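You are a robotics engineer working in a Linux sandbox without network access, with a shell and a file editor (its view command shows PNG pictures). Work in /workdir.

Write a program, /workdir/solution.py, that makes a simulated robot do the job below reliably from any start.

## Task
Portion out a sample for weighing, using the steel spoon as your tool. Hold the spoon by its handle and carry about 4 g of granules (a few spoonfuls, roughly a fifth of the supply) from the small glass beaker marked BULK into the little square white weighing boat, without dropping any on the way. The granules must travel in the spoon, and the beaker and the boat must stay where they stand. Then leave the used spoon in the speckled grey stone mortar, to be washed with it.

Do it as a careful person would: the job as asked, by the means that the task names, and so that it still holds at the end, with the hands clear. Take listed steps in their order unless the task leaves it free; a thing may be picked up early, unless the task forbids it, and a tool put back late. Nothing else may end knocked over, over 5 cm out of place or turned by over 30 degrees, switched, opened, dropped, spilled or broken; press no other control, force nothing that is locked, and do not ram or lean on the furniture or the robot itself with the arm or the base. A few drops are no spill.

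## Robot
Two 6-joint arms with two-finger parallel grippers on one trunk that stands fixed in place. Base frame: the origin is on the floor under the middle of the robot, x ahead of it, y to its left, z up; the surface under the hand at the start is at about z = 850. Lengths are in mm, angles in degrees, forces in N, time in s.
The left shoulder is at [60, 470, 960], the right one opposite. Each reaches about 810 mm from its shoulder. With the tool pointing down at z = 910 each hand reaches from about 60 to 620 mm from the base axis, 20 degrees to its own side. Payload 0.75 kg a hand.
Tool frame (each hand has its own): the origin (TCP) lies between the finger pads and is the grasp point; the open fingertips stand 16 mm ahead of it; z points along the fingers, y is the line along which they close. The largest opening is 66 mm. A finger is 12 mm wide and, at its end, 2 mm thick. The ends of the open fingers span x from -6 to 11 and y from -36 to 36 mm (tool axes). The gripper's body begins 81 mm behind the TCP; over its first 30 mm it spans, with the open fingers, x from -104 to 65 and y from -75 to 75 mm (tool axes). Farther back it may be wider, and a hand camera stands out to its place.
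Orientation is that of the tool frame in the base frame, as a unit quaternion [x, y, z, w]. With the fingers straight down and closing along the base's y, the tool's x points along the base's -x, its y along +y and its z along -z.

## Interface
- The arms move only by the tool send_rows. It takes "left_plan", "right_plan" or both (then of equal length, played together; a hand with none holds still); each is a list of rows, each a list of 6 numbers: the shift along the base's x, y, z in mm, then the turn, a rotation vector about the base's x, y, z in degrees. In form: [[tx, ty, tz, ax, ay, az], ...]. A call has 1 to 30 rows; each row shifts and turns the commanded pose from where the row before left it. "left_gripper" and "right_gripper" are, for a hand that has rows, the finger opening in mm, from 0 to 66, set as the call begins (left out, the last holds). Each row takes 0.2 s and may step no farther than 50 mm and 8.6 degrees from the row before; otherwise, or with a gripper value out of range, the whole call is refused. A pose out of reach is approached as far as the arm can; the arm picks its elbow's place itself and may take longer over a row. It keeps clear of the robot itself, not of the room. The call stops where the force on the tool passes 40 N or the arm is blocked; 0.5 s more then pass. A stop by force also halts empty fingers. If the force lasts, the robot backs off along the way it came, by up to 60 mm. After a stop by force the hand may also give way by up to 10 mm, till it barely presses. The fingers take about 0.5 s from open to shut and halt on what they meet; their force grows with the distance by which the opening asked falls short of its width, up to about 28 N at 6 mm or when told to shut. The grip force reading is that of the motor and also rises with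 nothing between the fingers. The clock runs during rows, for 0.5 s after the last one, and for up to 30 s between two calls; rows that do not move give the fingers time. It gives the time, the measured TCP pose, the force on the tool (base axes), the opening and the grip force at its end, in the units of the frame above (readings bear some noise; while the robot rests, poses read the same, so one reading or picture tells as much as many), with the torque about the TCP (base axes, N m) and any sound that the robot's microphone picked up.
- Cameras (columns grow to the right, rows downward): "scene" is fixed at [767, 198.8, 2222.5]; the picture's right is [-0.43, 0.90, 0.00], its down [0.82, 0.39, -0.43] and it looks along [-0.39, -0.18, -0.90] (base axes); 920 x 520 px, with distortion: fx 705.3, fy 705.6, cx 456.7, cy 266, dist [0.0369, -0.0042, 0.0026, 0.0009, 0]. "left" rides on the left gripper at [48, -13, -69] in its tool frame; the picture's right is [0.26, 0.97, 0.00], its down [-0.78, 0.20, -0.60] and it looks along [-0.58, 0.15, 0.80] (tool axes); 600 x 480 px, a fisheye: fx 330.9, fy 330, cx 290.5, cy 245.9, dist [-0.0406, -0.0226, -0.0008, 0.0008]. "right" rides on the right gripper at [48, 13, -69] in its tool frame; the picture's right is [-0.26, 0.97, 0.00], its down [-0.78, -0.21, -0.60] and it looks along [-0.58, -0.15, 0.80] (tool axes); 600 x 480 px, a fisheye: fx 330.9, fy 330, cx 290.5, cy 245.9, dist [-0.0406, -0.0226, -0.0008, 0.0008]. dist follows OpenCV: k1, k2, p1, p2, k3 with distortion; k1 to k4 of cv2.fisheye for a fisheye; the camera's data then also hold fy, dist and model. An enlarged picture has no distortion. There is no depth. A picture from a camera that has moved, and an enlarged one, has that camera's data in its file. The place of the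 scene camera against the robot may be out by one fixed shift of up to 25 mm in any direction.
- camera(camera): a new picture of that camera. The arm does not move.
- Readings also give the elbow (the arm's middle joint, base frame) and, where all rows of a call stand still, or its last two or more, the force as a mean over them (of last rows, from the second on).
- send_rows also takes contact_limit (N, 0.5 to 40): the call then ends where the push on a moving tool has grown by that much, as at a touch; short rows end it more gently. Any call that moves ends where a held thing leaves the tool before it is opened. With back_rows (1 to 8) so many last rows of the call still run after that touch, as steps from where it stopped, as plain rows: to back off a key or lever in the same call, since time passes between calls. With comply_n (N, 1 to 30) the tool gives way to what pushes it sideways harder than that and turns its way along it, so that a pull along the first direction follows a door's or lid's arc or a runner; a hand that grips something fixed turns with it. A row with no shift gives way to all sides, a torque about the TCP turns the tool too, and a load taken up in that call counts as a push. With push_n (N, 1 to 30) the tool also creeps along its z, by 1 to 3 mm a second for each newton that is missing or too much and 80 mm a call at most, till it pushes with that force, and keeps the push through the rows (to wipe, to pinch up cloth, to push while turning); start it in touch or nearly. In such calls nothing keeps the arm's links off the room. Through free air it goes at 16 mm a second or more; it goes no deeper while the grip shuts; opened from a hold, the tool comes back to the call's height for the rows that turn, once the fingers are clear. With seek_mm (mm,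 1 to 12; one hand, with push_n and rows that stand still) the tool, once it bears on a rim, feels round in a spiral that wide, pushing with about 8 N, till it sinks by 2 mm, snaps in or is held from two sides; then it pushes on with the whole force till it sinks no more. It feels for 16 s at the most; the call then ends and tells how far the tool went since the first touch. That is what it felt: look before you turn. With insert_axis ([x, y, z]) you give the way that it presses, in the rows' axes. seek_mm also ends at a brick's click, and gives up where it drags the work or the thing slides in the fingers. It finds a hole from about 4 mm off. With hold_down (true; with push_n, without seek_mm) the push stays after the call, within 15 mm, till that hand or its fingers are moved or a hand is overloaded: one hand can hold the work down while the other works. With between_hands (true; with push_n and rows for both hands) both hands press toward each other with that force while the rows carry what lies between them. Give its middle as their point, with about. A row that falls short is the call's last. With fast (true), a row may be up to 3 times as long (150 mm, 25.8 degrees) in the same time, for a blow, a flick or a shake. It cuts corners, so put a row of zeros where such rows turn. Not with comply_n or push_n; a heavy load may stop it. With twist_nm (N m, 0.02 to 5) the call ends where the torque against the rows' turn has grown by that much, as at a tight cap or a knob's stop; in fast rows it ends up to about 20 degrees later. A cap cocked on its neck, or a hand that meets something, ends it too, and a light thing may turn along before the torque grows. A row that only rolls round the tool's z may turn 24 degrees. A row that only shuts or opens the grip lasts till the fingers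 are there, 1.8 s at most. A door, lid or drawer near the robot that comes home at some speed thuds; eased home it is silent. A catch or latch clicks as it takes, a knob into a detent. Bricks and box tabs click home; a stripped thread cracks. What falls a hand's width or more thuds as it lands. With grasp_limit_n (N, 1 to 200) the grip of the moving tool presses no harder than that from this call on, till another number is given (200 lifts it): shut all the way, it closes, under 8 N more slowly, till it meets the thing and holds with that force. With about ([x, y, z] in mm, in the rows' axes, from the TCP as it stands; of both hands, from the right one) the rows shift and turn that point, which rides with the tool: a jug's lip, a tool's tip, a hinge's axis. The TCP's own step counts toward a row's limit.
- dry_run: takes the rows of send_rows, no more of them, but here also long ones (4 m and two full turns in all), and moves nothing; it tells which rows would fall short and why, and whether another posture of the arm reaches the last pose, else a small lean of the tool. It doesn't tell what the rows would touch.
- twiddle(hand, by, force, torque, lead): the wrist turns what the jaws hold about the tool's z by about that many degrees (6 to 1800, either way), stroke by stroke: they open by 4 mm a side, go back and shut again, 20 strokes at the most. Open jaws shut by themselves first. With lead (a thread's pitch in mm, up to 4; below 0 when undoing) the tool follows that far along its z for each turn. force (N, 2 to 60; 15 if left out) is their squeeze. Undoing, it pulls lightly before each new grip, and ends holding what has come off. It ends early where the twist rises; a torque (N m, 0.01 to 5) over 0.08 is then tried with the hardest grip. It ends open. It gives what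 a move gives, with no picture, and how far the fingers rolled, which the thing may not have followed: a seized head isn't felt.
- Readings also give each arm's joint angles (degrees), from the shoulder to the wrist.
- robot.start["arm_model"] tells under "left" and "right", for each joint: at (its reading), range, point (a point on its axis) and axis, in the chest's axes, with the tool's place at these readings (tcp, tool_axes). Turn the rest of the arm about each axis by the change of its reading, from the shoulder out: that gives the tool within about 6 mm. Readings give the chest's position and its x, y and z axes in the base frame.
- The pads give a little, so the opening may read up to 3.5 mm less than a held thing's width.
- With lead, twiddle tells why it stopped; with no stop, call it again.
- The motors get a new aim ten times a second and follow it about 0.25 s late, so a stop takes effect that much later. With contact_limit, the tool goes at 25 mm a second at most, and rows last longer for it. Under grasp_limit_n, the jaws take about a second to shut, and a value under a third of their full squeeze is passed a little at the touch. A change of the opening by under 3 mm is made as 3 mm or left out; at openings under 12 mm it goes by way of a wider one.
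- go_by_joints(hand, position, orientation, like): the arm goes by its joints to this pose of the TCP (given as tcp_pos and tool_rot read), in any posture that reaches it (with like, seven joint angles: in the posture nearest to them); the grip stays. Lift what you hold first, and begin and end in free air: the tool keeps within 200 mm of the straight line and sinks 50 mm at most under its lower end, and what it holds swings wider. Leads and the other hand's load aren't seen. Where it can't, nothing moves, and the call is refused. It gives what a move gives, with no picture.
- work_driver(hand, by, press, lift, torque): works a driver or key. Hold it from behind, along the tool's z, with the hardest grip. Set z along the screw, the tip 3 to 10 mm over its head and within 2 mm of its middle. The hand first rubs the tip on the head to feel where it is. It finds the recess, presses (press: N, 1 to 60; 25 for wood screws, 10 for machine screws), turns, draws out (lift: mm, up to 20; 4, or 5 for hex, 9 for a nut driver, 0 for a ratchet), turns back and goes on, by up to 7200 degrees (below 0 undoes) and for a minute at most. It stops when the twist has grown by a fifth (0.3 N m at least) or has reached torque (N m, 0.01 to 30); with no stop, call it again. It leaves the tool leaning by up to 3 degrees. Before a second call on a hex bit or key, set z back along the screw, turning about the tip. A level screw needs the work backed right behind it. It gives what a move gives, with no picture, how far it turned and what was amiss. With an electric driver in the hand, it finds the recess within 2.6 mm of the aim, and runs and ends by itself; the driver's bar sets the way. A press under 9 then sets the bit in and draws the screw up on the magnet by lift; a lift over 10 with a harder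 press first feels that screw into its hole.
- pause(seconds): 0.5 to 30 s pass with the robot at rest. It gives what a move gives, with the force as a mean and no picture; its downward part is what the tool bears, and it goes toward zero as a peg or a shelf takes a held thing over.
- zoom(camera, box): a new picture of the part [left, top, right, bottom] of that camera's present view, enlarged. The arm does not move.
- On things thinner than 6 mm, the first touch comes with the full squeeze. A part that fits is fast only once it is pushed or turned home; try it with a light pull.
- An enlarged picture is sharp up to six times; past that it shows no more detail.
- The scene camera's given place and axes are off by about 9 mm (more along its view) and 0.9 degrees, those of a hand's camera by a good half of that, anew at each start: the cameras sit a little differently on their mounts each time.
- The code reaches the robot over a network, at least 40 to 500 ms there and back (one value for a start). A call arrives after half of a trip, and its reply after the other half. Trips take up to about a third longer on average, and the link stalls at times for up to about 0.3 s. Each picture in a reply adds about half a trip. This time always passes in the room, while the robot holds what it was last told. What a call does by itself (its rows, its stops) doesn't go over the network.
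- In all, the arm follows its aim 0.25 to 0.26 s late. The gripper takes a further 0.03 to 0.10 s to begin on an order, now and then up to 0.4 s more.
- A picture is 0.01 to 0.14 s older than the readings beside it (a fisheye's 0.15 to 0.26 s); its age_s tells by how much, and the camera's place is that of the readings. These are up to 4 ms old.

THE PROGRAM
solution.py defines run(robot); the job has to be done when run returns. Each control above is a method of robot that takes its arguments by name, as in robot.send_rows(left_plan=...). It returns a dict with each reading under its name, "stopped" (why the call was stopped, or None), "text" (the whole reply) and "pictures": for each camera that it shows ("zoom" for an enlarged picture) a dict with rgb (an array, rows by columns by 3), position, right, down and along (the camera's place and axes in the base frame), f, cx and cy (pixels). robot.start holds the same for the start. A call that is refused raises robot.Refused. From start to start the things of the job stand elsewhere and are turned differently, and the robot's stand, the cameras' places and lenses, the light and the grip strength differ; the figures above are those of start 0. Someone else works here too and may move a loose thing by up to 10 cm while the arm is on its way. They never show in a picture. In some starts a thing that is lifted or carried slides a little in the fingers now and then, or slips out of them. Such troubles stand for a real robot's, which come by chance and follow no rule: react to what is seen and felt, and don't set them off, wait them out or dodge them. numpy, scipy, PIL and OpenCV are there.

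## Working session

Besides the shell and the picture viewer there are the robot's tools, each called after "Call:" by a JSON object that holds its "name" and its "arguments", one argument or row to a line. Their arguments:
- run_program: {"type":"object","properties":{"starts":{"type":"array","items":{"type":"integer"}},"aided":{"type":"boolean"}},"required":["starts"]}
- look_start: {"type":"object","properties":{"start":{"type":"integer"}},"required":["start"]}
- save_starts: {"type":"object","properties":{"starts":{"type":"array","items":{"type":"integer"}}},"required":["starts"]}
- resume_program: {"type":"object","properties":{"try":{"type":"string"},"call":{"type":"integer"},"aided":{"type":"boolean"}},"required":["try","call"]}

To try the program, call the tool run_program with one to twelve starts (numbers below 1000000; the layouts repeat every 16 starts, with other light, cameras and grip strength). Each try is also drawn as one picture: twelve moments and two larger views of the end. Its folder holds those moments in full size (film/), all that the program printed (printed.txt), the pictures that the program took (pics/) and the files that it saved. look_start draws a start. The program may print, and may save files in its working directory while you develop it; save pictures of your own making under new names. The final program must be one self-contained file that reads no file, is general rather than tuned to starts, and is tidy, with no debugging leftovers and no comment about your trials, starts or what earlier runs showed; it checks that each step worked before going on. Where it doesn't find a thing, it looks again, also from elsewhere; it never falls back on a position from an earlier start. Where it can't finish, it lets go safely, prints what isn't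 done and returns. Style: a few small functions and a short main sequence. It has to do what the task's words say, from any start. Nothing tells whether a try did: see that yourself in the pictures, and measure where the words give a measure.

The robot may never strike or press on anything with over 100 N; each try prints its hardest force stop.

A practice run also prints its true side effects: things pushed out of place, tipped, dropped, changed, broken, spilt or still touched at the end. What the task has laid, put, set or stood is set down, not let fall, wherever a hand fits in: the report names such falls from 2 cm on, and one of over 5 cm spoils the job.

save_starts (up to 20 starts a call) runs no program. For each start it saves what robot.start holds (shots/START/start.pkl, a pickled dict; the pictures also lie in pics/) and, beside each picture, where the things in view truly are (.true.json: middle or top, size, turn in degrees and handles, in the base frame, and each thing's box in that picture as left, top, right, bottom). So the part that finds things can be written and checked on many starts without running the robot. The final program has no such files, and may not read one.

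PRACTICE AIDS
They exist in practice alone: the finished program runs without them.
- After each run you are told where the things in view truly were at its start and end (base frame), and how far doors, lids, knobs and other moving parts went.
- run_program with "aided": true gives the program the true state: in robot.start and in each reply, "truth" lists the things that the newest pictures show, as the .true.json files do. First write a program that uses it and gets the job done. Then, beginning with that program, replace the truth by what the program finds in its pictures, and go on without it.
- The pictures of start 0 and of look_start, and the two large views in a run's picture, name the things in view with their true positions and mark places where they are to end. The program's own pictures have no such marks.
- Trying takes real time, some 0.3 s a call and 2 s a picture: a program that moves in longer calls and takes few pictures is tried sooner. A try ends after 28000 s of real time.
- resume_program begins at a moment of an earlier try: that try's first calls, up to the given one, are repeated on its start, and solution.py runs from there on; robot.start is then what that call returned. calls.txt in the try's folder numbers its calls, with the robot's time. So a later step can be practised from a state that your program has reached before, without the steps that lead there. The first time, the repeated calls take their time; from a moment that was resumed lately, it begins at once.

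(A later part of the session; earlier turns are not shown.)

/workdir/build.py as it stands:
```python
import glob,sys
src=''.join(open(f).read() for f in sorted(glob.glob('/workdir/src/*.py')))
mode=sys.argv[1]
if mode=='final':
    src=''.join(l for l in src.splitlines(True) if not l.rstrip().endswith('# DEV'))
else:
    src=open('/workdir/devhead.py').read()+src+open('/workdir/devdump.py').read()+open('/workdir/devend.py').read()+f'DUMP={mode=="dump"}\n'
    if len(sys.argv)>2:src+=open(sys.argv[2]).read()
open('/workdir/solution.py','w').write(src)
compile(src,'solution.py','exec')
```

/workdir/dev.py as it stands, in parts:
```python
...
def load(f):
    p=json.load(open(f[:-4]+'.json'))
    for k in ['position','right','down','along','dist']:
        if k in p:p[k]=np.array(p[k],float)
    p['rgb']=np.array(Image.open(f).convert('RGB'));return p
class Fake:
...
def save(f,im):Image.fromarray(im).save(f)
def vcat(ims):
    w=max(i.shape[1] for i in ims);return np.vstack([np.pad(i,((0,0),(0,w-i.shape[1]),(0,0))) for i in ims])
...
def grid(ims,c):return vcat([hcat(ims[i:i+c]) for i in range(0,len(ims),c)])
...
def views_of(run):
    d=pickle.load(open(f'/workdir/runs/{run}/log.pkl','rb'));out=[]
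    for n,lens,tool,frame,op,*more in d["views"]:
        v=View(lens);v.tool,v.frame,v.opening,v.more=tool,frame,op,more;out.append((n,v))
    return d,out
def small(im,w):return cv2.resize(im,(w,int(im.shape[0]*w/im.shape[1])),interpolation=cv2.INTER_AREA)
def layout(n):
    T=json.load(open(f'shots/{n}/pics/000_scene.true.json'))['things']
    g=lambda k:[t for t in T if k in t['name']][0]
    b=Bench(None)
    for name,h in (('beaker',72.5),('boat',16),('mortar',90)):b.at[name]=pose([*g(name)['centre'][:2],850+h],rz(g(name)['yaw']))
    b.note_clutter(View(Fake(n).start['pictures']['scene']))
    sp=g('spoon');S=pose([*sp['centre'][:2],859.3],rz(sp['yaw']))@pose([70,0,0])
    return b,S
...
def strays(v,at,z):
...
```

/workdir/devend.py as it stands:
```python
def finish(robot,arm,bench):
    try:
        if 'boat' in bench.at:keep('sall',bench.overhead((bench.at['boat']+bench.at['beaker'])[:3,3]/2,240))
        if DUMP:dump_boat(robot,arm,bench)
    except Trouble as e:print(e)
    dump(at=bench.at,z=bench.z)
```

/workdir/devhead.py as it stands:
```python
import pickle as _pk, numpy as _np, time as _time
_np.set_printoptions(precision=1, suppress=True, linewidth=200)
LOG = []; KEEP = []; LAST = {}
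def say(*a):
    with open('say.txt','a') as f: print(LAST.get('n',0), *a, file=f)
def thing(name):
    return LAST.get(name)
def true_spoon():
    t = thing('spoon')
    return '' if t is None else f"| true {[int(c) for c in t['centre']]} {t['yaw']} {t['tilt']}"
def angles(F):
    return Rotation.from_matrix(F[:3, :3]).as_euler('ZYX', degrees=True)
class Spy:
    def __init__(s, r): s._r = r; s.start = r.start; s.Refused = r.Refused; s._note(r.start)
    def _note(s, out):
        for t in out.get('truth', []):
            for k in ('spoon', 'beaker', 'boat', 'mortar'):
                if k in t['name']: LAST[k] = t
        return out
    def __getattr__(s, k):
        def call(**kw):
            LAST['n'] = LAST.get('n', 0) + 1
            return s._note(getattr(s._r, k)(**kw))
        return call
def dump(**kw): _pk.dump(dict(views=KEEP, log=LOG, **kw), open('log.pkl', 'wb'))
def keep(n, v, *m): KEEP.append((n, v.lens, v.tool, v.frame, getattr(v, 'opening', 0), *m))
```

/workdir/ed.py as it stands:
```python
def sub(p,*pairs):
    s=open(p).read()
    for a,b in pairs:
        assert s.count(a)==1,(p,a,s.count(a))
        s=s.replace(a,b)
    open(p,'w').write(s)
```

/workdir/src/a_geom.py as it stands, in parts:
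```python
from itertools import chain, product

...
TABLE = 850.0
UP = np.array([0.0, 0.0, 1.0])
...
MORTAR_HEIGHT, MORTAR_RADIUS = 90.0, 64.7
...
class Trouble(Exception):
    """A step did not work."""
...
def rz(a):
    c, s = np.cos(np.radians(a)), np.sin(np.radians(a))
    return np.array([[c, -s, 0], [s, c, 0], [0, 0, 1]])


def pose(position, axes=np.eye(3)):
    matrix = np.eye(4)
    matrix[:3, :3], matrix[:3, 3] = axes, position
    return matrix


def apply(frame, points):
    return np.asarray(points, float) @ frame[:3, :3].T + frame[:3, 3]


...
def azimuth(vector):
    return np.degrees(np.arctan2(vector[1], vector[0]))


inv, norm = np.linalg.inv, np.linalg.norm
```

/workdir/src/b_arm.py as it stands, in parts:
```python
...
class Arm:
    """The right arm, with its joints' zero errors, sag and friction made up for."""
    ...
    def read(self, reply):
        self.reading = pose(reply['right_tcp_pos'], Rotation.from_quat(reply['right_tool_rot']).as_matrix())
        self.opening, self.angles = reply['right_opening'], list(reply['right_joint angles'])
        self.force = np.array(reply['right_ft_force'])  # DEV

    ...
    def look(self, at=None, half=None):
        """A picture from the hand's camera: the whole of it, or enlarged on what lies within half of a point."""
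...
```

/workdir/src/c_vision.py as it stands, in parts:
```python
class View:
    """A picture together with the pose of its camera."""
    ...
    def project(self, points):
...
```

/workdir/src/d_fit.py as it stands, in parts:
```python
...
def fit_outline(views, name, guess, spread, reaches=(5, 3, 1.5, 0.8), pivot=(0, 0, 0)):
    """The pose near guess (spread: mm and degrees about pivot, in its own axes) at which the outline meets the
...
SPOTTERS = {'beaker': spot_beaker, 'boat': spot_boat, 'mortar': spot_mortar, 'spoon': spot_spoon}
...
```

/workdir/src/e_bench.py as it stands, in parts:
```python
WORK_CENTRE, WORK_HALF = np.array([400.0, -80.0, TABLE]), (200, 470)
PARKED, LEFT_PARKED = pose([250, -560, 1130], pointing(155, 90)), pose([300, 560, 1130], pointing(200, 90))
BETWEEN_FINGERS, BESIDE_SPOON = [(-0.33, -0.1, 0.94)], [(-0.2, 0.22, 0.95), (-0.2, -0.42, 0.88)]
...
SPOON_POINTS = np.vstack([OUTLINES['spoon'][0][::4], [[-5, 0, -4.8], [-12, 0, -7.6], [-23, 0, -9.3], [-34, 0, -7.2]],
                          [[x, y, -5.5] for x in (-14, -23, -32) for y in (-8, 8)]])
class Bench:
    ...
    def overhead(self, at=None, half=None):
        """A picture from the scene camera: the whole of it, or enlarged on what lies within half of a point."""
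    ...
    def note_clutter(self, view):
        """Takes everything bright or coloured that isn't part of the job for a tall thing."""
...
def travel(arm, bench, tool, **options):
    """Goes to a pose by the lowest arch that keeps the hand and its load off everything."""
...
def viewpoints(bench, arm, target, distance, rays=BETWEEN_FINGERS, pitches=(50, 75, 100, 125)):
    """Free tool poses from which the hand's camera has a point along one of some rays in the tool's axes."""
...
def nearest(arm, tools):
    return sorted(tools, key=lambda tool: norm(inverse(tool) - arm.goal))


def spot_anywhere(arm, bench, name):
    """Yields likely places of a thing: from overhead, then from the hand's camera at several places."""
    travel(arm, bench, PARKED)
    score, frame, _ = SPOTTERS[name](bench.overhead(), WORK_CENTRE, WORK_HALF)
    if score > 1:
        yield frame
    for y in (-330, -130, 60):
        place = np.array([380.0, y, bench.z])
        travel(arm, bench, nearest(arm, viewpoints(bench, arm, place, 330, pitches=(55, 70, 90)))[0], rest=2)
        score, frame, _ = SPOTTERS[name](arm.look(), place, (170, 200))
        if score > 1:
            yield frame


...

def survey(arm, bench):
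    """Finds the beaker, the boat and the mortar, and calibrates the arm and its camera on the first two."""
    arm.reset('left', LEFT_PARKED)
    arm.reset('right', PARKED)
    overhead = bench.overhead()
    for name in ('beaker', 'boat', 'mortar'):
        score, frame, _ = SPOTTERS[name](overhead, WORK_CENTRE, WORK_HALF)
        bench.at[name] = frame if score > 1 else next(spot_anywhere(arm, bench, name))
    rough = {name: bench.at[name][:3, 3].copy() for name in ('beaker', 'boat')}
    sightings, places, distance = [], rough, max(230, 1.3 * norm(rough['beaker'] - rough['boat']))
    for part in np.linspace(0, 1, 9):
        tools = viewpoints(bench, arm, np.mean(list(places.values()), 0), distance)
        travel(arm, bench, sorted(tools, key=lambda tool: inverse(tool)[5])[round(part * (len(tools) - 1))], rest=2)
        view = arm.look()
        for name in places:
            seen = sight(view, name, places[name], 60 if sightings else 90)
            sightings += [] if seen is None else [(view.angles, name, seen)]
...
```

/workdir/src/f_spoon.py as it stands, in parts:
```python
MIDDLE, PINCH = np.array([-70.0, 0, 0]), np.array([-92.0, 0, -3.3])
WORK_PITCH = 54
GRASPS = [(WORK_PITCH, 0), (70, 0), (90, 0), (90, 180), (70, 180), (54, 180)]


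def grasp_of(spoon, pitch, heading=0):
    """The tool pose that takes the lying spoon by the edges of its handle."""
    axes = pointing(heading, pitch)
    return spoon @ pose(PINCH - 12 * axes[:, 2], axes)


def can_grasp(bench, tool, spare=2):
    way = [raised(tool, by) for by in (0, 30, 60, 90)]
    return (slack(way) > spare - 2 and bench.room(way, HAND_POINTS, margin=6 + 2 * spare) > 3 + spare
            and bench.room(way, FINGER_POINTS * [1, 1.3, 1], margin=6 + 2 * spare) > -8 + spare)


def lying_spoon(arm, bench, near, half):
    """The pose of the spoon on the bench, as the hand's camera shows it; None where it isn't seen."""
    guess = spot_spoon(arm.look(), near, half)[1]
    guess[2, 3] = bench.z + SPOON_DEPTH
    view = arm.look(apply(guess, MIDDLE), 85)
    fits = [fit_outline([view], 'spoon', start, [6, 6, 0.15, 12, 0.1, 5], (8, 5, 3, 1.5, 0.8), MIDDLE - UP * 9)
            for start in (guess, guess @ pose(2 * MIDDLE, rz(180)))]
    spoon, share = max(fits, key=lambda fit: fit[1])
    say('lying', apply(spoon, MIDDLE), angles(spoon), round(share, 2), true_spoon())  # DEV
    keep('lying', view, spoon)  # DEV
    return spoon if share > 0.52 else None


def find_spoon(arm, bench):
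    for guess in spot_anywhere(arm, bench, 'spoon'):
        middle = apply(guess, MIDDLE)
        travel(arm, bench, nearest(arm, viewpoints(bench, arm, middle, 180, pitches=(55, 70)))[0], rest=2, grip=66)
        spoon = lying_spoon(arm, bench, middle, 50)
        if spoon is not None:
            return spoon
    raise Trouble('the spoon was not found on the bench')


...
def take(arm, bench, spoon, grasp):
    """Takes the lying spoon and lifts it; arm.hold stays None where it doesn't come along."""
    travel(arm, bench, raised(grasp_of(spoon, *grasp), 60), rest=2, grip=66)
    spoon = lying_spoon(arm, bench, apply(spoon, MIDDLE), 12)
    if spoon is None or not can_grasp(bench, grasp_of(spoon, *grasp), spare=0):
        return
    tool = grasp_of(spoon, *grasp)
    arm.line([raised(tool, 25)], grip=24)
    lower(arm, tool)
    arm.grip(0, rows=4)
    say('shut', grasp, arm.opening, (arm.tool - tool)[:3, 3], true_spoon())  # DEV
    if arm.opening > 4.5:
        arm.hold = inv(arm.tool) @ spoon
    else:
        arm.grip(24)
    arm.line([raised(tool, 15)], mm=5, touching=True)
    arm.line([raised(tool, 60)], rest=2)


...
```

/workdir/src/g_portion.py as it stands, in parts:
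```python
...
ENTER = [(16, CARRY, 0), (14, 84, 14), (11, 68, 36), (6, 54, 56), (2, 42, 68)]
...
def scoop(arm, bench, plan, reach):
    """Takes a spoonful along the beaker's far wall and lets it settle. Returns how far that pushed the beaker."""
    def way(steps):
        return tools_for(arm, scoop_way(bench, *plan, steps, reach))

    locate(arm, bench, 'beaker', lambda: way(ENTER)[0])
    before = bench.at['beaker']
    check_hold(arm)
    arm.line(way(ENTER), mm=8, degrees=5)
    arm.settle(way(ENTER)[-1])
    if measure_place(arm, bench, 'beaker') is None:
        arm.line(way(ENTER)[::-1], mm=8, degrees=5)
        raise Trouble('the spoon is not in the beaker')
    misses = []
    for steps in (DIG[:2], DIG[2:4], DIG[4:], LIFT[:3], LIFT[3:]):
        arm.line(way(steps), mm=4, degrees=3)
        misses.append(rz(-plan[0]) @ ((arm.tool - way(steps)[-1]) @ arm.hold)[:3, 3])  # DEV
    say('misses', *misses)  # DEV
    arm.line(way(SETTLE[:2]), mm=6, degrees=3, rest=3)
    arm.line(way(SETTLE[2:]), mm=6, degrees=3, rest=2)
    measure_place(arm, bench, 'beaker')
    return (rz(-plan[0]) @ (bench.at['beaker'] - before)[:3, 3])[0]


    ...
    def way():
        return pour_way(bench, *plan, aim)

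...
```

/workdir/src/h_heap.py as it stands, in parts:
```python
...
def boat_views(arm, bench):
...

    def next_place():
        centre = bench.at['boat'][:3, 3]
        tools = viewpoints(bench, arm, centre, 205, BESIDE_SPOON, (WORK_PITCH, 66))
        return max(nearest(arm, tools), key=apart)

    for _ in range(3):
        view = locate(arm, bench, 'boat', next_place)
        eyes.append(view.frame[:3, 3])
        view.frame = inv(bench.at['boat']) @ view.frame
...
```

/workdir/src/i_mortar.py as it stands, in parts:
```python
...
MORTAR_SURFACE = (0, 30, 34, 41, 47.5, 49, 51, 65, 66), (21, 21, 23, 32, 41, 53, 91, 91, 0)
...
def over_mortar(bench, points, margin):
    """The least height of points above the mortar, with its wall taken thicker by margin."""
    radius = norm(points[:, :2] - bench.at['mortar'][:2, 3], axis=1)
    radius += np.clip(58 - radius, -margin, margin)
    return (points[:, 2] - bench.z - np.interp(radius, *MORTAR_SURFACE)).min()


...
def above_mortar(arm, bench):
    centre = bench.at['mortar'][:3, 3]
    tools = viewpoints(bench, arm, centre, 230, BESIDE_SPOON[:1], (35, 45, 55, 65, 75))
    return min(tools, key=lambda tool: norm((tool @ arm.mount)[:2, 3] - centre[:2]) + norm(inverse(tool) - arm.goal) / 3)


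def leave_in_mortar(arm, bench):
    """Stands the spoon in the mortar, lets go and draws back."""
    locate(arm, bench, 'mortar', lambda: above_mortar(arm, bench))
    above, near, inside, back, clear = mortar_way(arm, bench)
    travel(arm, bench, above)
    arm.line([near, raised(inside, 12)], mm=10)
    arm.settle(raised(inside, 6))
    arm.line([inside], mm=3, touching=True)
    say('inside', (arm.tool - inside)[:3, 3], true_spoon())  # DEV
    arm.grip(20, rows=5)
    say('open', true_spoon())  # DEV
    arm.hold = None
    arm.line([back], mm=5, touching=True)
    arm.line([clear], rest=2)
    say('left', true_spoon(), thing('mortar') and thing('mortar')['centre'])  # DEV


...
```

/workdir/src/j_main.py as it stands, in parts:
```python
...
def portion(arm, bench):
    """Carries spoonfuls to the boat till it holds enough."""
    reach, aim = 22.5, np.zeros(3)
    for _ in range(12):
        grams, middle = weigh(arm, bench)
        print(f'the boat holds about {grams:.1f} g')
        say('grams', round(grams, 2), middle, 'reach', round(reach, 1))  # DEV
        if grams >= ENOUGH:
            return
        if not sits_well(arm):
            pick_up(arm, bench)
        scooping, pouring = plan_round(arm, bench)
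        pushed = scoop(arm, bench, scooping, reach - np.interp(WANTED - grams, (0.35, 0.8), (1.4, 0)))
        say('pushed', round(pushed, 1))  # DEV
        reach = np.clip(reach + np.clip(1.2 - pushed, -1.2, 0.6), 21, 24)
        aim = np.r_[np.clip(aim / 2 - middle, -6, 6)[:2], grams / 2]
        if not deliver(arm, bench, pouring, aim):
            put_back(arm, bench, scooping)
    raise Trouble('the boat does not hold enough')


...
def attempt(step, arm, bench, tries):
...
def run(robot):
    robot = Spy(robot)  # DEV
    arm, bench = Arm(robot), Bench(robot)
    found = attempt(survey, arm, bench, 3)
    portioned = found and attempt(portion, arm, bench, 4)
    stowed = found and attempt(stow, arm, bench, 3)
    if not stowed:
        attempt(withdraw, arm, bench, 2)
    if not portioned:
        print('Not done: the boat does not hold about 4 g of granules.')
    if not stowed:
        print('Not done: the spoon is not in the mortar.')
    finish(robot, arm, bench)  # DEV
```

```bash
cd /workdir && python - <<'E'
from ed import sub
s=open('src/e_bench.py').read()
a=s.index('def spot_anywhere');b=s.index('def survey')
s=s[:a]+'''def approach(arm, bench, point, distance):
    """Goes to the nearest place with a view of a point from above; False where there is none."""
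    rays, grip = (BETWEEN_FINGERS, 66) if arm.hold is None else (BESIDE_SPOON, None)
    try:
        tools = viewpoints(bench, arm, point, distance, rays, (40, 55, 70, 90))
    except Trouble:
        return False
    travel(arm, bench, nearest(arm, tools)[0], rest=2, grip=grip)
    return True


def spot_anywhere(arm, bench, name):
    """Yields likely places of a thing: from overhead, then from the hand's camera at several places."""
    travel(arm, bench, PARKED)
    score, frame, _ = SPOTTERS[name](bench.overhead(), WORK_CENTRE, WORK_HALF)
    if score > 1:
        yield frame
    for y in (-350, -130, 90):
        place = np.array([400.0, y, bench.z])
        if approach(arm, bench, place, 330):
            score, frame, _ = SPOTTERS[name](arm.look(), place, 220)
            if score > 1:
                yield frame


def measure_place(arm, bench, name, guess=None):
    """Measures where a thing stands. Returns the picture of it; None where it isn't at its place."""
    guess = bench.at[name] if guess is None else guess
    half, rise, reaches = (85, 1, (14, 9, 5, 3)) if name == 'mortar' else (42, 0.2, (8, 5, 3, 1.5, 1))
    view = arm.look(guess[:3, 3], half)
    frame, share = fit_outline([view], name, guess, [6, 6, rise, 0.1, 0.1, 5], reaches)
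    say(name, (frame - bench.at[name])[:3, 3], round(share, 2), thing(name) and thing(name)['centre'])  # DEV
    keep(name, view, frame)  # DEV
    if share < 0.55:
        return None
    bench.at[name] = pose(frame[:3, 3], rz(azimuth(frame[:3, 0])))
    return view


def locate(arm, bench, name, tool):
    """Measures a thing's place from a pose. One that has been moved is searched for, and the step starts anew."""
    travel(arm, bench, tool, rest=2)
    view = measure_place(arm, bench, name)
    if view is not None:
        return view
    for guess in spot_anywhere(arm, bench, name):
        if approach(arm, bench, guess[:3, 3], 230):
            guess = SPOTTERS[name](arm.look(), guess[:3, 3], 30)[1]
            guess[2, 3] += bench.z - TABLE
            if measure_place(arm, bench, name, guess) is not None:
                raise Trouble(f'the {name} was not at its place')
    raise Trouble(f'the {name} was not found')


'''+s[b:]
open('src/e_bench.py','w').write(s)
sub('src/e_bench.py',
("""        bench.at[name] = frame if score > 1 else next(spot_anywhere(arm, bench, name))
""","""        frame = frame if score > 1 else next(spot_anywhere(arm, bench, name), None)
        if frame is None:
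            raise Trouble(f'the {name} was not found')
        bench.at[name] = frame
"""))
sub('src/a_geom.py',("from itertools import chain, product","from itertools import product"))
sub('src/f_spoon.py',
("GRASPS = [(WORK_PITCH, 0), (70, 0), (90, 0), (90, 180), (70, 180), (54, 180)]",
"""# Grasps by preference: the hand's pitch, its heading against the spoon's, and a shift along the handle.
GRASPS = [(pitch, heading, shift) for shift in (0, 16, -26)
          for pitch, heading in ((WORK_PITCH, 0), (70, 0), (90, 0), (90, 180), (70, 180), (54, 180))]"""),
("def grasp_of(spoon, pitch, heading=0):","def grasp_of(spoon, pitch, heading=0, shift=0):"),
("pose(PINCH - 12 * axes[:, 2], axes)","pose(PINCH + [shift, 0, 0] - 12 * axes[:, 2], axes)"),
("(8, 5, 3, 1.5, 0.8), MIDDLE","(8, 5, 3, 1.5), MIDDLE"),
("""        travel(arm, bench, nearest(arm, viewpoints(bench, arm, middle, 180, pitches=(55, 70)))[0], rest=2, grip=66)
        spoon = lying_spoon(arm, bench, middle, 50)
""","""        spoon = lying_spoon(arm, bench, middle, 50) if approach(arm, bench, middle, 210) else None
"""),
("    if arm.opening > 4.5:\n        arm.hold","    if arm.opening > 3:\n        arm.hold"))
sub('src/g_portion.py',("locate(arm, bench, 'beaker', lambda: way(ENTER)[0])","locate(arm, bench, 'beaker', way(ENTER)[0])"))
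sub('src/h_heap.py',
("""    def next_place():
        centre = bench.at['boat'][:3, 3]
        tools = viewpoints(bench, arm, centre, 205, BESIDE_SPOON, (WORK_PITCH, 66))
        return max(nearest(arm, tools), key=apart)

    for _ in range(3):
        view = locate(arm, bench, 'boat', next_place)
""","""    tools = viewpoints(bench, arm, bench.at['boat'][:3, 3], 205, BESIDE_SPOON, (WORK_PITCH, 66))
    for _ in range(3):
        view = locate(arm, bench, 'boat', max(nearest(arm, tools), key=apart))
"""))
sub('src/i_mortar.py',
("locate(arm, bench, 'mortar', lambda: above_mortar(arm, bench))","locate(arm, bench, 'mortar', above_mortar(arm, bench))"),
("""    radius = norm(points[:, :2] - bench.at['mortar'][:2, 3], axis=1)
    radius += np.clip(58 - radius, -margin, margin)
    return (points[:, 2] - bench.z - np.interp(radius, *MORTAR_SURFACE)).min()
""","""    points = points - bench.at['mortar'][:3, 3] + MORTAR_HEIGHT * UP
    radius = norm(points[:, :2], axis=1)
    radius += np.clip(58 - radius, -margin, margin)
    return (points[:, 2] - np.interp(radius, *MORTAR_SURFACE)).min()
"""))
sub('src/j_main.py',("attempt(portion, arm, bench, 4)","attempt(portion, arm, bench, 5)"),("attempt(stow, arm, bench, 3)","attempt(stow, arm, bench, 4)"))
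E
cat > t.py <<'E'
exec(open('dev.py').read())
a=Arm(Fake(0))
rng=np.random.default_rng(0)
runs={int(r.split('start')[1])%16:r for r in sorted(glob.glob('runs/02[4-9]*'))}
for n in range(16):
    b,S=layout(n);res=[]
    v=View(load(sorted(glob.glob(runs[n]+'/pics/*_scene.png'))[1]))
    rough={k:SPOTTERS[k](v,WORK_CENTRE,WORK_HALF)[1][:3,3] for k in('boat','beaker')}
    b.shift=np.mean([b.at[k][:3,3]-rough[k] for k in rough],0);b.note_clutter(v)
    for k in range(150):
        ang=rng.uniform(0,360);d=rng.uniform(60,100)
        S2=pose(rz(ang)@[d,0,0])@S@pose(MIDDLE,rz(rng.uniform(-10,10)))@pose(-MIDDLE)
        P=apply(S2,SPOON_POINTS)
        if any((norm(P[:,:2]-b.at[nm][:2,3],axis=1)<r+10).any() for nm,r in(('boat',40),('beaker',28),('mortar',65))) or P[:,0].min()<215:continue
        if np.isfinite(b.clutter.query(P[:,:2],distance_upper_bound=8)[0]).any():continue
        v=1
        if k<30:
          try:viewpoints(b,a,apply(S2,MIDDLE),210,pitches=(40,55,70,90))
          except Trouble:v=0
        g=next((i for i,g in enumerate(GRASPS) if can_grasp(b,grasp_of(S2,*g))),-1)
        res.append((v,g,*apply(S2,MIDDLE)[:2],azimuth(S2[:3,0])))
    res=np.array(res);print(n,len(res),'noview',(res[:,0]==0).sum(),'grasps',[(res[:,1]//6==i).sum().item() for i in range(-1,3)],res[res[:,1]<0][:3,2:].round().tolist())
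E
python t.py
```

```text
0 128 noview 0 grasps [0, 128, 0, 0] []
1 142 noview 0 grasps [0, 142, 0, 0] []
2 150 noview 0 grasps [0, 150, 0, 0] []
3 94 noview 0 grasps [0, 94, 0, 0] []
4 130 noview 0 grasps [0, 130, 0, 0] []
5 149 noview 0 grasps [2, 143, 4, 0] [[430.0, -295.0, -51.0], [425.0, -295.0, -56.0]]
6 97 noview 0 grasps [1, 96, 0, 0] [[380.0, -162.0, -93.0]]
7 76 noview 0 grasps [0, 76, 0, 0] []
8 146 noview 0 grasps [0, 146, 0, 0] []
9 122 noview 0 grasps [4, 110, 8, 0] [[525.0, -410.0, 154.0], [545.0, -397.0, 152.0], [525.0, -406.0, 154.0]]
10 145 noview 0 grasps [0, 145, 0, 0] []
11 123 noview 0 grasps [3, 115, 1, 4] [[377.0, -302.0, -12.0], [372.0, -303.0, -13.0], [369.0, -304.0, -14.0]]
12 122 noview 0 grasps [0, 114, 0, 8] []
13 85 noview 0 grasps [0, 85, 0, 0] []
14 143 noview 0 grasps [0, 143, 0, 0] []
15 124 noview 0 grasps [0, 122, 2, 0] []
```

```bash
cd /workdir && cat > inj2.py <<'E'

def _layout():
    B=[(429,-215),(406,-67),(244,-156),(294,-87),(398,-120),(455,-244),(430,-141),(393,-137),(447,-77),(440,-68),(320,-94),(358,-254),(331,-251),(385,-235),(251,-85),(365,-127)]
    return int(np.argmin(norm(np.array(B)-LAST['beaker']['centre'][:2],axis=1)))
_survey=survey
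ST={'n':0}
def survey(arm,bench):
    global GRASPS
    _survey(arm,bench);L=ST['L']=_layout()
    if L==0:
        bench.at['beaker'][:2,3]+=[-50,50]; bench.at['mortar'][:2,3]+=[30,-70]
    if L==2:
        bench.at['boat'][:2,3]+=[40,-60]
_take=take
def take(arm,bench,spoon,grasp):
    ST['n']+=1
    if ST['n']==1 and ST['L']==0:grasp=(90,0,-26)
    if ST['n']==1 and ST['L']==2:grasp=(70,0,16)
    return _take(arm,bench,spoon,grasp)
E
python build.py dev inj2.py && echo ok
```

```text
ok
```

Call:
{"name": "run_program", "arguments": {
  "starts": [105,16,18],
  "aided": true
}}

```text
start 105: the program ran to its end; ended at 614 s after 286 calls; force stops 0; side effects: none; picture: runs/031_start105/film.png
truly, at the start (base frame, mm): sampling spoon middle [476.0, -339.0, 857.0], turned 146.0 degrees; beaker middle [440.0, -68.0, 886.0], turned -62.0 degrees; weighing boat middle [284.0, -41.0, 858.0], turned 152.0 degrees; mortar middle [325.0, 215.0, 895.0], turned -122.0 degrees; granulate jar cap middle [548.0, -450.0, 927.0], turned -96.0 degrees; granulate jar middle [548.0, -450.0, 891.0], turned -96.0 degrees
truly, at the end (base frame, mm): sampling spoon middle [348.0, 202.0, 922.0], turned 134.0 degrees; beaker middle [436.0, -66.0, 886.0], turned -67.0 degrees; weighing boat middle [284.0, -41.0, 858.0], turned 152.0 degrees; mortar middle [325.0, 215.0, 895.0], turned -122.0 degrees; bench towel middle [371.0, 748.0, 851.0], its own corners [[250.0, 899.0, 852.0], [258.0, 601.0, 852.0], [482.0, 602.0, 851.0], [473.0, 899.0, 851.0]], 100% lying open; granulate jar cap middle [548.0, -450.0, 927.0], turned -96.0 degrees; blister pouch middle [578.0, 570.0, 854.0], turned -96.0 degrees; blister pouch middle [578.0, 680.0, 854.0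], turned -91.0 degrees; release card middle [518.0, -670.0, 851.0], turned -86.0 degrees; granulate jar middle [548.0, -450.0, 891.0], turned -96.0 degrees; blister pouch middle [578.0, 790.0, 854.0], turned -86.0 degrees
truly, parts that move: prep bench fourth drawer slides from 0 (shut) to 380 (open) mm: 0 at the start, 0 to 0 on the way, 0 at the end; prep bench third top drawer slides from 0 (shut) to 380 (open) mm: 0 at the start, 0 to 0 on the way, 0 at the end
the boat holds about 0.0 g
the boat holds about 1.3 g
the boat holds about 2.3 g
the boat holds about 2.7 g
the boat holds about 3.4 g
the boat holds about 3.5 g
the boat holds about 4.0 g

start 16: the program ran to its end; ended at 492 s after 249 calls; force stops 0; side effects: none; picture: runs/031_start16/film.png
truly, at the start (base frame, mm): sampling spoon middle [358.0, -390.0, 857.0], turned 176.0 degrees; beaker middle [429.0, -215.0, 886.0], turned -27.0 degrees; weighing boat middle [374.0, -35.0, 858.0], turned 178.0 degrees; mortar middle [368.0, 181.0, 895.0], turned -114.0 degrees; blister pouch middle [578.0, 520.0, 854.0], turned -96.0 degrees; bench towel middle [371.0, 698.0, 851.0], its own corners [[250.0, 849.0, 852.0], [258.0, 551.0, 852.0], [482.0, 552.0, 851.0], [473.0, 849.0, 851.0]], 100% lying open; blister pouch middle [578.0, 630.0, 854.0], turned -91.0 degrees; blister pouch middle [578.0, 740.0, 854.0], turned -86.0 degrees; granulate jar cap middle [548.0, -500.0, 927.0], turned -96.0 degrees
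truly, at the end (base frame, mm): sampling spoon middle [384.0, 159.0, 922.0], turned 120.0 degrees; beaker middle [425.0, -218.0, 886.0], turned -25.0 degrees; weighing boat middle [374.0, -35.0, 858.0], turned 178.0 degrees; mortar middle [368.0, 181.0, 895.0], turned -114.0 degrees; bench towel middle [371.0, 698.0, 851.0], its own corners [[250.0, 849.0, 852.0], [258.0, 551.0, 852.0], [482.0, 552.0, 851.0], [473.0, 849.0, 851.0]], 100% lying open; granulate jar cap middle [548.0, -500.0, 927.0], turned -96.0 degrees; blister pouch middle [578.0, 520.0, 854.0], turned -96.0 degrees; blister pouch middle [578.0, 630.0, 854.0], turned -91.0 degrees; granulate jar middle [548.0, -500.0, 891.0], turned -96.0 degrees; release card middle [518.0, -720.0, 851.0], turned -86.0 degrees; blister pouch middle [578.0, 740.0, 854.0], turned -86.0 degrees
truly, parts that move: prep bench fourth drawer slides from 0 (shut) to 380 (open) mm: 0 at the start, 0 to 0 on the way, 0 at the end; prep bench third top drawer slides from 0 (shut) to 380 (open) mm: 0 at the start, 0 to 0 on the way, 0 at the end
the boat holds about 0.0 g
portion: the beaker was not at its place
the boat holds about 0.0 g
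the boat holds about 1.2 g
the boat holds about 2.2 g
the boat holds about 2.7 g
the boat holds about 3.8 g
stow: the mortar was not at its place

start 18: the program ran to its end; ended at 465 s after 229 calls; force stops 0; side effects: none; picture: runs/031_start18/film.png
truly, at the start (base frame, mm): sampling spoon middle [407.0, -250.0, 857.0], turned -123.0 degrees; beaker middle [244.0, -156.0, 886.0], turned -32.0 degrees; weighing boat middle [387.0, -2.0, 858.0], turned 160.0 degrees; mortar middle [267.0, 246.0, 895.0], turned -171.0 degrees; granulate jar cap middle [498.0, -450.0, 927.0], turned -96.0 degrees; granulate jar middle [498.0, -450.0, 891.0], turned -96.0 degrees
truly, at the end (base frame, mm): sampling spoon middle [244.0, 259.0, 922.0], turned -6.0 degrees; beaker middle [241.0, -142.0, 886.0], turned -34.0 degrees; weighing boat middle [387.0, -2.0, 858.0], turned 160.0 degrees; mortar middle [267.0, 246.0, 895.0], turned -171.0 degrees; granulate jar cap middle [498.0, -450.0, 927.0], turned -96.0 degrees; bench towel middle [321.0, 748.0, 851.0], its own corners [[200.0, 899.0, 852.0], [208.0, 601.0, 852.0], [432.0, 602.0, 851.0], [423.0, 899.0, 851.0]], 100% lying open; blister pouch middle [528.0, 570.0, 854.0], turned -96.0 degrees; granulate jar middle [498.0, -450.0, 891.0], turned -96.0 degrees; release card middle [468.0, -670.0, 851.0], turned -86.0 degrees; blister pouch middle [528.0, 680.0, 854.0], turned -91.0 degrees
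truly, parts that move: prep bench fourth drawer slides from 0 (shut) to 380 (open) mm: 0 at the start, 0 to 0 on the way, 0 at the end
portion: the boat was not at its place
the boat holds about 0.0 g
the boat holds about 1.7 g
the boat holds about 2.4 g
the boat holds about 2.9 g
the boat holds about 3.9 g
```

```bash
cd /workdir && python rep.py 031; for s in 105 16 18; do grep "lying\|shut\|touch\|mortar\|plan" runs/031_start$s/say.txt | cut -c1-170; echo; done; grep "misses\|pushed\| beaker" runs/031_start18/say.txt | cut -c1-150
```

```text
031_start16 g ['0.01', '1.16', '2.17', '2.75', '3.8'] push ['-3.5', '-0.2', '0.5', '0.3'] over 108.0 takes 2 minshare 0.62 chg ['1186'] stops 0 strays 0 76:0.96[ 0.4 -0.1 -2.2 -1.5  0.  -5.8]
031_start18 g ['1.71', '2.44', '2.93', '3.9'] push ['4.6', '4.6', '2.3', '3.3'] over 107.0 takes 2 minshare 0.61 chg ['1174'] stops 0 strays 0 83:0.94[13.2  0.   7.6 -0.1 16.1  1.7]
031_start105 g ['1.33', '2.29', '2.74', '3.39', '3.54', '3.96'] push ['2.3', '-0.3', '-0.2', '2.4', '-0.4', '0.7'] over 107.0 takes 2 minshare 0.65 chg ['955'] stops 0 strays 0
34 lying [ 475.9 -341.5  861.5] [145.3   0.   -2.1] 0.94 | true [476, -339, 857] 146.0 0
37 lying [ 475.5 -341.8  861.5] [145.6  -0.   -1.8] 0.86 | true [476, -339, 857] 146.0 0
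49 touch -4 [ 0.5 -0.1 -2.3] None [11.5  3.5 17.4]
50 shut (90, 0, 0) 6.1 [-0.5 -2.5 -2.4] | true [475, -341, 858] 145.0 3
61 touch -1 [-0.  -0.4  1. ] None [-8.8 -2.9  2.9]
67 lying [ 429.8 -272.   861.5] [159.4   0.    2.5] 0.94 | true [430, -270, 857] 160.0 5
75 touch -2 [ 0.5 -0.3 -0.5] None [-5.3 -1.8  6.9]
76 shut (54, 0, 0) 6.1 [1.4 0.  0.5] | true [431, -269, 858] 159.0 4
79 plan (150, -40) (110, 0, 80, -90) [ 3.4 16.4 16.9] 13 59
109 plan (150, -40) (110, 0, 80, -90) [ 8.3 16.3 17. ] 13 66
142 plan (150, -40) (110, 0, 80, -90) [ 9.1 16.3 17. ] 13 65
174 plan (150, -40) (110, 0, 80, -90) [ 8.6 16.3 17. ] 16 65
207 plan (150, -40) (110, 0, 80, -90) [ 8.2 16.3 17. ] 16 65
239 plan (150, -40) (110, 0, 80, -90) [ 9.2 16.3 17. ] 16 65
272 mortar [-0.5  2.9  4.4] 1.0 [325.0, 215.0, 895.0]
272 mortar way 558 (130, 56, -75, 24) [85.2 27.1 16.7]

34 lying [ 352.4 -378.2  858.3] [177.8  -0.   -1.7] 0.94 | true [358, -390, 857] 176.0 0
37 lying [ 361.7 -368.6  858.2] [37.1 -0.2 -7.1] 0.12 | true [363, -341, 857] 177.0 13
42 lying [ 356.2 -328.3  858. ] [178.5  -0.2 -14.8] 0.94 | true [363, -341, 857] 177.0 13
45 lying [ 354.7 -328.9  858. ] [178.3  -0.2 -14. ] 0.87 | true [363, -341, 857] 177.0 13
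50 touch 0 [ 0.1 -0.8  4.6] None [ 5.  -1.6 17.8]
51 shut (54, 0, 0) 5.8 [ 0.2 -1.6  3.1] | true [362, -342, 857] 178.0 6
61 touch -2 [ 0.2  0.2 -0.6] None [2.1 0.5 8.6]
67 lying [ 360.2 -339.8  858.3] [-179.7    0.    -1.6] 0.94 | true [368, -352, 857] 179.0 0
72 touch 0 [-0.1 -0.1  1.6] None [-6.1 -4.8  8.9]
73 shut (54, 0, 0) 6.0 [-0.5 -0.7  1.4] | true [368, -353, 858] 178.0 2
76 plan (110, 0) (110, 0, 80, -90) [16.1 16.  17.3] 58 82
92 plan (100, -20) (80, 0, 80, -90) [14.7 14.4 16.3] 93 74
123 plan (90, 0) (80, 0, 80, -90) [15.8 15.2 16.4] 96 71
155 plan (90, 0) (80, 0, 80, -90) [15.8 15.6 16.4] 98 72
189 plan (90, 0) (80, 0, 80, -90) [15.8 15.8 16.4] 98 72
226 mortar [0.3 5.3 0.1] 0.14 [368.0, 181.0, 895.0]
232 mortar [-32.8  71.3  -0.2] 1.0 [368.0, 181.0, 895.0]
237 mortar [-0.6  0.7 -0.3] 0.96 [368.0, 181.0, 895.0]
237 mortar way 546 (120, 56, -75, 24) [80.2 22.2 18.8]

44 lying [ 410.  -254.7  857. ] [-123.9    0.    -2.4] 0.95 | true [407, -250, 857] -123.0 0
47 lying [ 409.  -255.3  857.1] [-123.9    0.    -1.9] 0.94 | true [407, -250, 857] -123.0 0
54 touch -1 [ 0.4 -0.5  0.3] None [-14.1 -10.6  -0.8]
55 shut (70, 0, 16) 5.4 [ 1.  -0.4  0.1] | true [408, -250, 857] -123.0 0
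66 touch -2 [-0.2 -0.4 -0.2] None [ 1.5  0.4 13.1]
72 lying [ 432.1 -271.   857.1] [-119.7   -0.    -2. ] 0.95 | true [430, -265, 857] -119.0 0
79 touch 0 [0.2 0.  2.5] None [3.6 1.7 4.7]
80 shut (54, 0, 0) 6.4 [0.1 0.  2.3] | true [431, -265, 857] -119.0 1
83 plan (100, 0) (100, 0, 80, -90) [15.8 16.4 16.5] 57 74
115 plan (100, 0) (100, 0, 80, -90) [15.9 16.5 16.5] 56 76
147 plan (100, 0) (100, 0, 80, -90) [15.8 16.4 16.5] 56 74
181 plan (100, 0) (100, 0, 80, -90) [15.9 16.5 16.6] 56 75
215 mortar [ 5.   3.4 -0.6] 1.0 [267.0, 246.0, 895.0]
215 mortar way 353 (0, 56, 75, 24) [80.2 22.2 11.7]

85 beaker [ 0.2 -0.1  0.1] 0.73 [244.0, -156.0, 886.0]
90 beaker [-0.2  0.9  0.1] 0.97 [244.0, -156.0, 886.0]
95 misses [0.6 1.1 0.6] [-0.7  0.8  0.4] [-0.4  0.8 -0.3] [ 0.  -1.7  1.4] [ 0.1  0.9 -1.1]
98 beaker [-0.6  3.7  0.2] 0.81 [243.0, -151.0, 886.0]
98 pushed 4.6
118 beaker [-0.  -0.4  0. ] 0.75 [243.0, -151.0, 886.0]
122 beaker [-0.4  1.7 -0. ] 0.89 [243.0, -151.0, 886.0]
127 misses [ 0.8 -1.1  0.4] [-0.8 -0.9 -1.1] [ 1.4  0.6 -0.1] [-0.3 -1.1  1.1] [0.7 1.  0.1]
130 beaker [-0.4  2.8 -0. ] 0.74 [242.0, -147.0, 886.0]
130 pushed 4.6
150 beaker [-0.2 -0.1  0. ] 0.76 [242.0, -147.0, 886.0]
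156 beaker [-0.3  1.1 -0.1] 0.94 [242.0, -147.0, 886.0]
161 misses [-0.4  0.9 -0.5] [-1.9  0.8  0.7] [ 0.   1.  -1.5] [ 0.9 -0.6  0.5] [-0.2  0.   0.4]
164 beaker [ 0.3  1.2 -0. ] 0.75 [242.0, -145.0, 886.0]
164 pushed 2.3
184 beaker [ 0.1 -0.2  0. ] 0.73 [242.0, -145.0, 886.0]
188 beaker [-0.7  1.5 -0. ] 0.92 [242.0, -145.0, 886.0]
193 misses [-0.7  0.5 -0.6] [-1.2 -0.8  0.2] [-1.3 -0.2 -1.1] [ 1.  -0.3 -0.3] [ 0.8 -0.1 -0.1]
196 beaker [0.2 1.8 0.1] 0.74 [241.0, -142.0, 886.0]
196 pushed 3.3
```

```bash
cd /workdir && cat > t.py <<'E'
exec(open('dev.py').read())
import re
D=[]
for r in sorted(glob.glob('runs/02[7-9]_*')+glob.glob('runs/03*')):
    if r.endswith('029_start111'):continue
    g=None;k=0
    for l in open(r+'/say.txt'):
        w=l.split()
        if w[1]=='grams':
            G=float(w[2])
            if g is not None and push is not None:D.append((k,g,reach-np.interp(4.15-g,(.35,.8),(1.4,0)),push,G-g,*m[2],*m[3],int(r.split('start')[1])));k+=1
            g,reach,push=G,float(w[-1]),None
        if w[1]=='pushed':push=float(w[2])
        if w[1]=='misses':m=np.array([float(x) for x in re.findall(r'-?\d+\.\d*',l)]).reshape(5,3)
D=np.array(D);print(len(D))
for k in range(5):
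    d=D[D[:,0]==k];print(k,len(d),'reach',d[:,2].mean().round(1),'push',d[:,3].mean().round(1),d[:,3].std().round(1),'yield',d[:,4].mean().round(2),d[:,4].std().round(2))
d=D[D[:,0]>0]
for lo,hi in((-9,-.5),(-.5,.4),(.4,1.2),(1.2,2.2),(2.2,9)):
    e=d[(d[:,3]>=lo)&(d[:,3]<hi)];print(lo,hi,len(e),'reach',e[:,2].mean().round(1),'yield',e[:,4].mean().round(2),np.sort(e[:,4]).round(1))
A=np.c_[np.ones(len(D)),D[:,2]-22,D[:,5],D[:,7],D[:,8],D[:,0]==0]
for j in(3,4):
    c=np.linalg.lstsq(A,D[:,j],rcond=None)[0];print(c,(D[:,j]-A@c).std())
# within-run
ids=np.cumsum(D[:,0]==0);B=np.c_[D[:,2]-22,D[:,5],D[:,7],D[:,8],D[:,0]==0,D[:,1],np.eye(ids.max())[ids-1]]
for j in(3,4):
    c=np.linalg.lstsq(B,D[:,j],rcond=None)[0];print(c[:6],c[6:].std(),(D[:,j]-B@c).std())
E
python t.py
```

```text
117
0 27 reach 22.5 push 1.5 1.6 yield 1.52 0.36
1 27 reach 22.1 push 1.3 1.2 yield 1.03 0.23
2 27 reach 22.0 push 0.9 1.0 yield 0.73 0.27
3 21 reach 22.2 push 1.1 1.2 yield 0.78 0.18
4 7 reach 22.0 push -0.5 1.5 yield 0.34 0.23
-9 -0.5 9 reach 22.0 yield 0.47 [0.1 0.1 0.3 0.3 0.3 0.7 0.8 0.8 0.9]
-0.5 0.4 24 reach 22.4 yield 0.68 [0.  0.1 0.1 0.2 0.2 0.4 0.4 0.5 0.5 0.6 0.8 0.8 0.8 0.8 0.9 0.9 0.9 0.9 1.  1.  1.  1.1 1.2 1.2]
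0.4 1.2 24 reach 22.2 yield 0.84 [0.3 0.4 0.5 0.5 0.5 0.6 0.6 0.6 0.7 0.8 0.8 0.8 0.8 0.9 0.9 0.9 1.  1.  1.  1.  1.2 1.3 1.4 1.5]
1.2 2.2 19 reach 22.0 yield 0.86 [0.5 0.6 0.6 0.7 0.7 0.7 0.8 0.8 0.9 0.9 0.9 0.9 1.  1.  1.  1.  1.  1.2 1.2]
2.2 9 14 reach 21.8 yield 0.8 [0.1 0.3 0.5 0.5 0.6 0.7 0.7 0.8 1.  1.  1.1 1.1 1.3 1.4]
[ 0.89 -0.19  0.25  0.06  0.41  0.75] 1.3238857754688997
[ 0.76 -0.06 -0.02 -0.03 -0.    0.79] 0.3352857030256058
[ 1.28  0.12 -0.02  0.08 -0.64 -0.24] 1.6057911102199287 0.6979310362306974
[ 0.02 -0.08 -0.09 -0.02  0.05 -0.25] 0.21102705344479467 0.19993613601158833
```

```bash
cd /workdir && python - <<'E'
from ed import sub
sub('src/j_main.py',("reach, aim = 22.5,","reach, aim = 22.2,"),
("np.clip(reach + np.clip(1.2 - pushed, -1.2, 0.6), 21, 24)","np.clip(reach + np.clip(0.8 * (1 - pushed), -2.5, 0.8), 19, 24)"))
E
cat > t.py <<'E'
exec(open('dev.py').read())
d,V=views_of('030_start111');v=[v for n,v in V if n=='sall'][0]
S=strays(v,d['at'],d['z']);print(S)
im=v.rgb.copy()
for p in S:cv2.circle(im,tuple(v.project(p).astype(int)),10,(255,0,0),1)
c=[small(v.rgb,330) for n,v in V if n=='count'][1::3]
save('v/a.png',vcat([im,grid(c,4)]))
E
python t.py
```

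```text
[array([396.6 , -89.15, 849.94]), array([394.2 ,   1.45, 849.94]), array([451.2 ,  60.25, 849.94]), array([376.2 ,  80.05, 849.94])]
```

View /workdir/v/a.png

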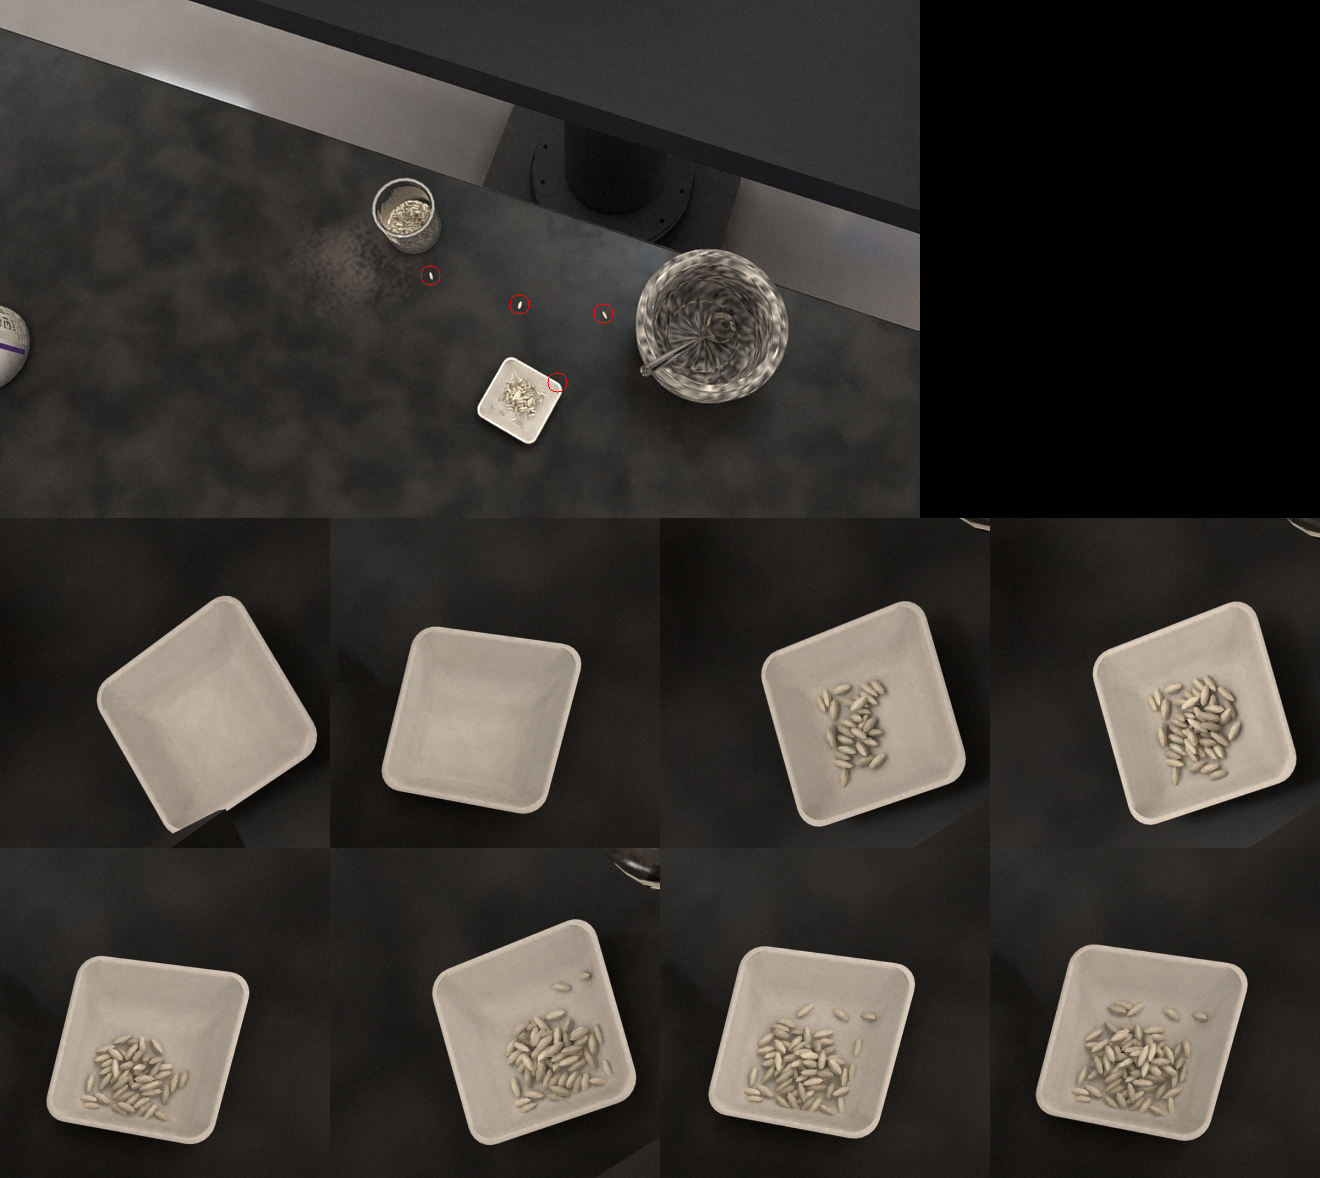

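```bash
cd /workdir && cat > t.py <<'E'
exec(open('dev.py').read())
d,V=views_of('030_start111');v=[v for n,v in V if n=='sall'][0]
S=np.array(strays(v,d['at'],d['z']))[[0,1,3]]
ims=[]
for i,(n,v) in enumerate(V):
    if n in('beaker','held','boat','mortar') and i>8:
        im=small(v.rgb,200).copy();k=200/v.rgb.shape[1]
        for p in S:cv2.circle(im,tuple((v.project(p)*k).clip(-999,999).astype(int)),8,(255,0,0),1)
        cv2.putText(im,f'{i} {n}',(2,12),0,.4,(255,255,0));ims.append(im[:200])
save('v/a.png',grid(ims,9))
E
python t.py
```

```text
(no output)
```

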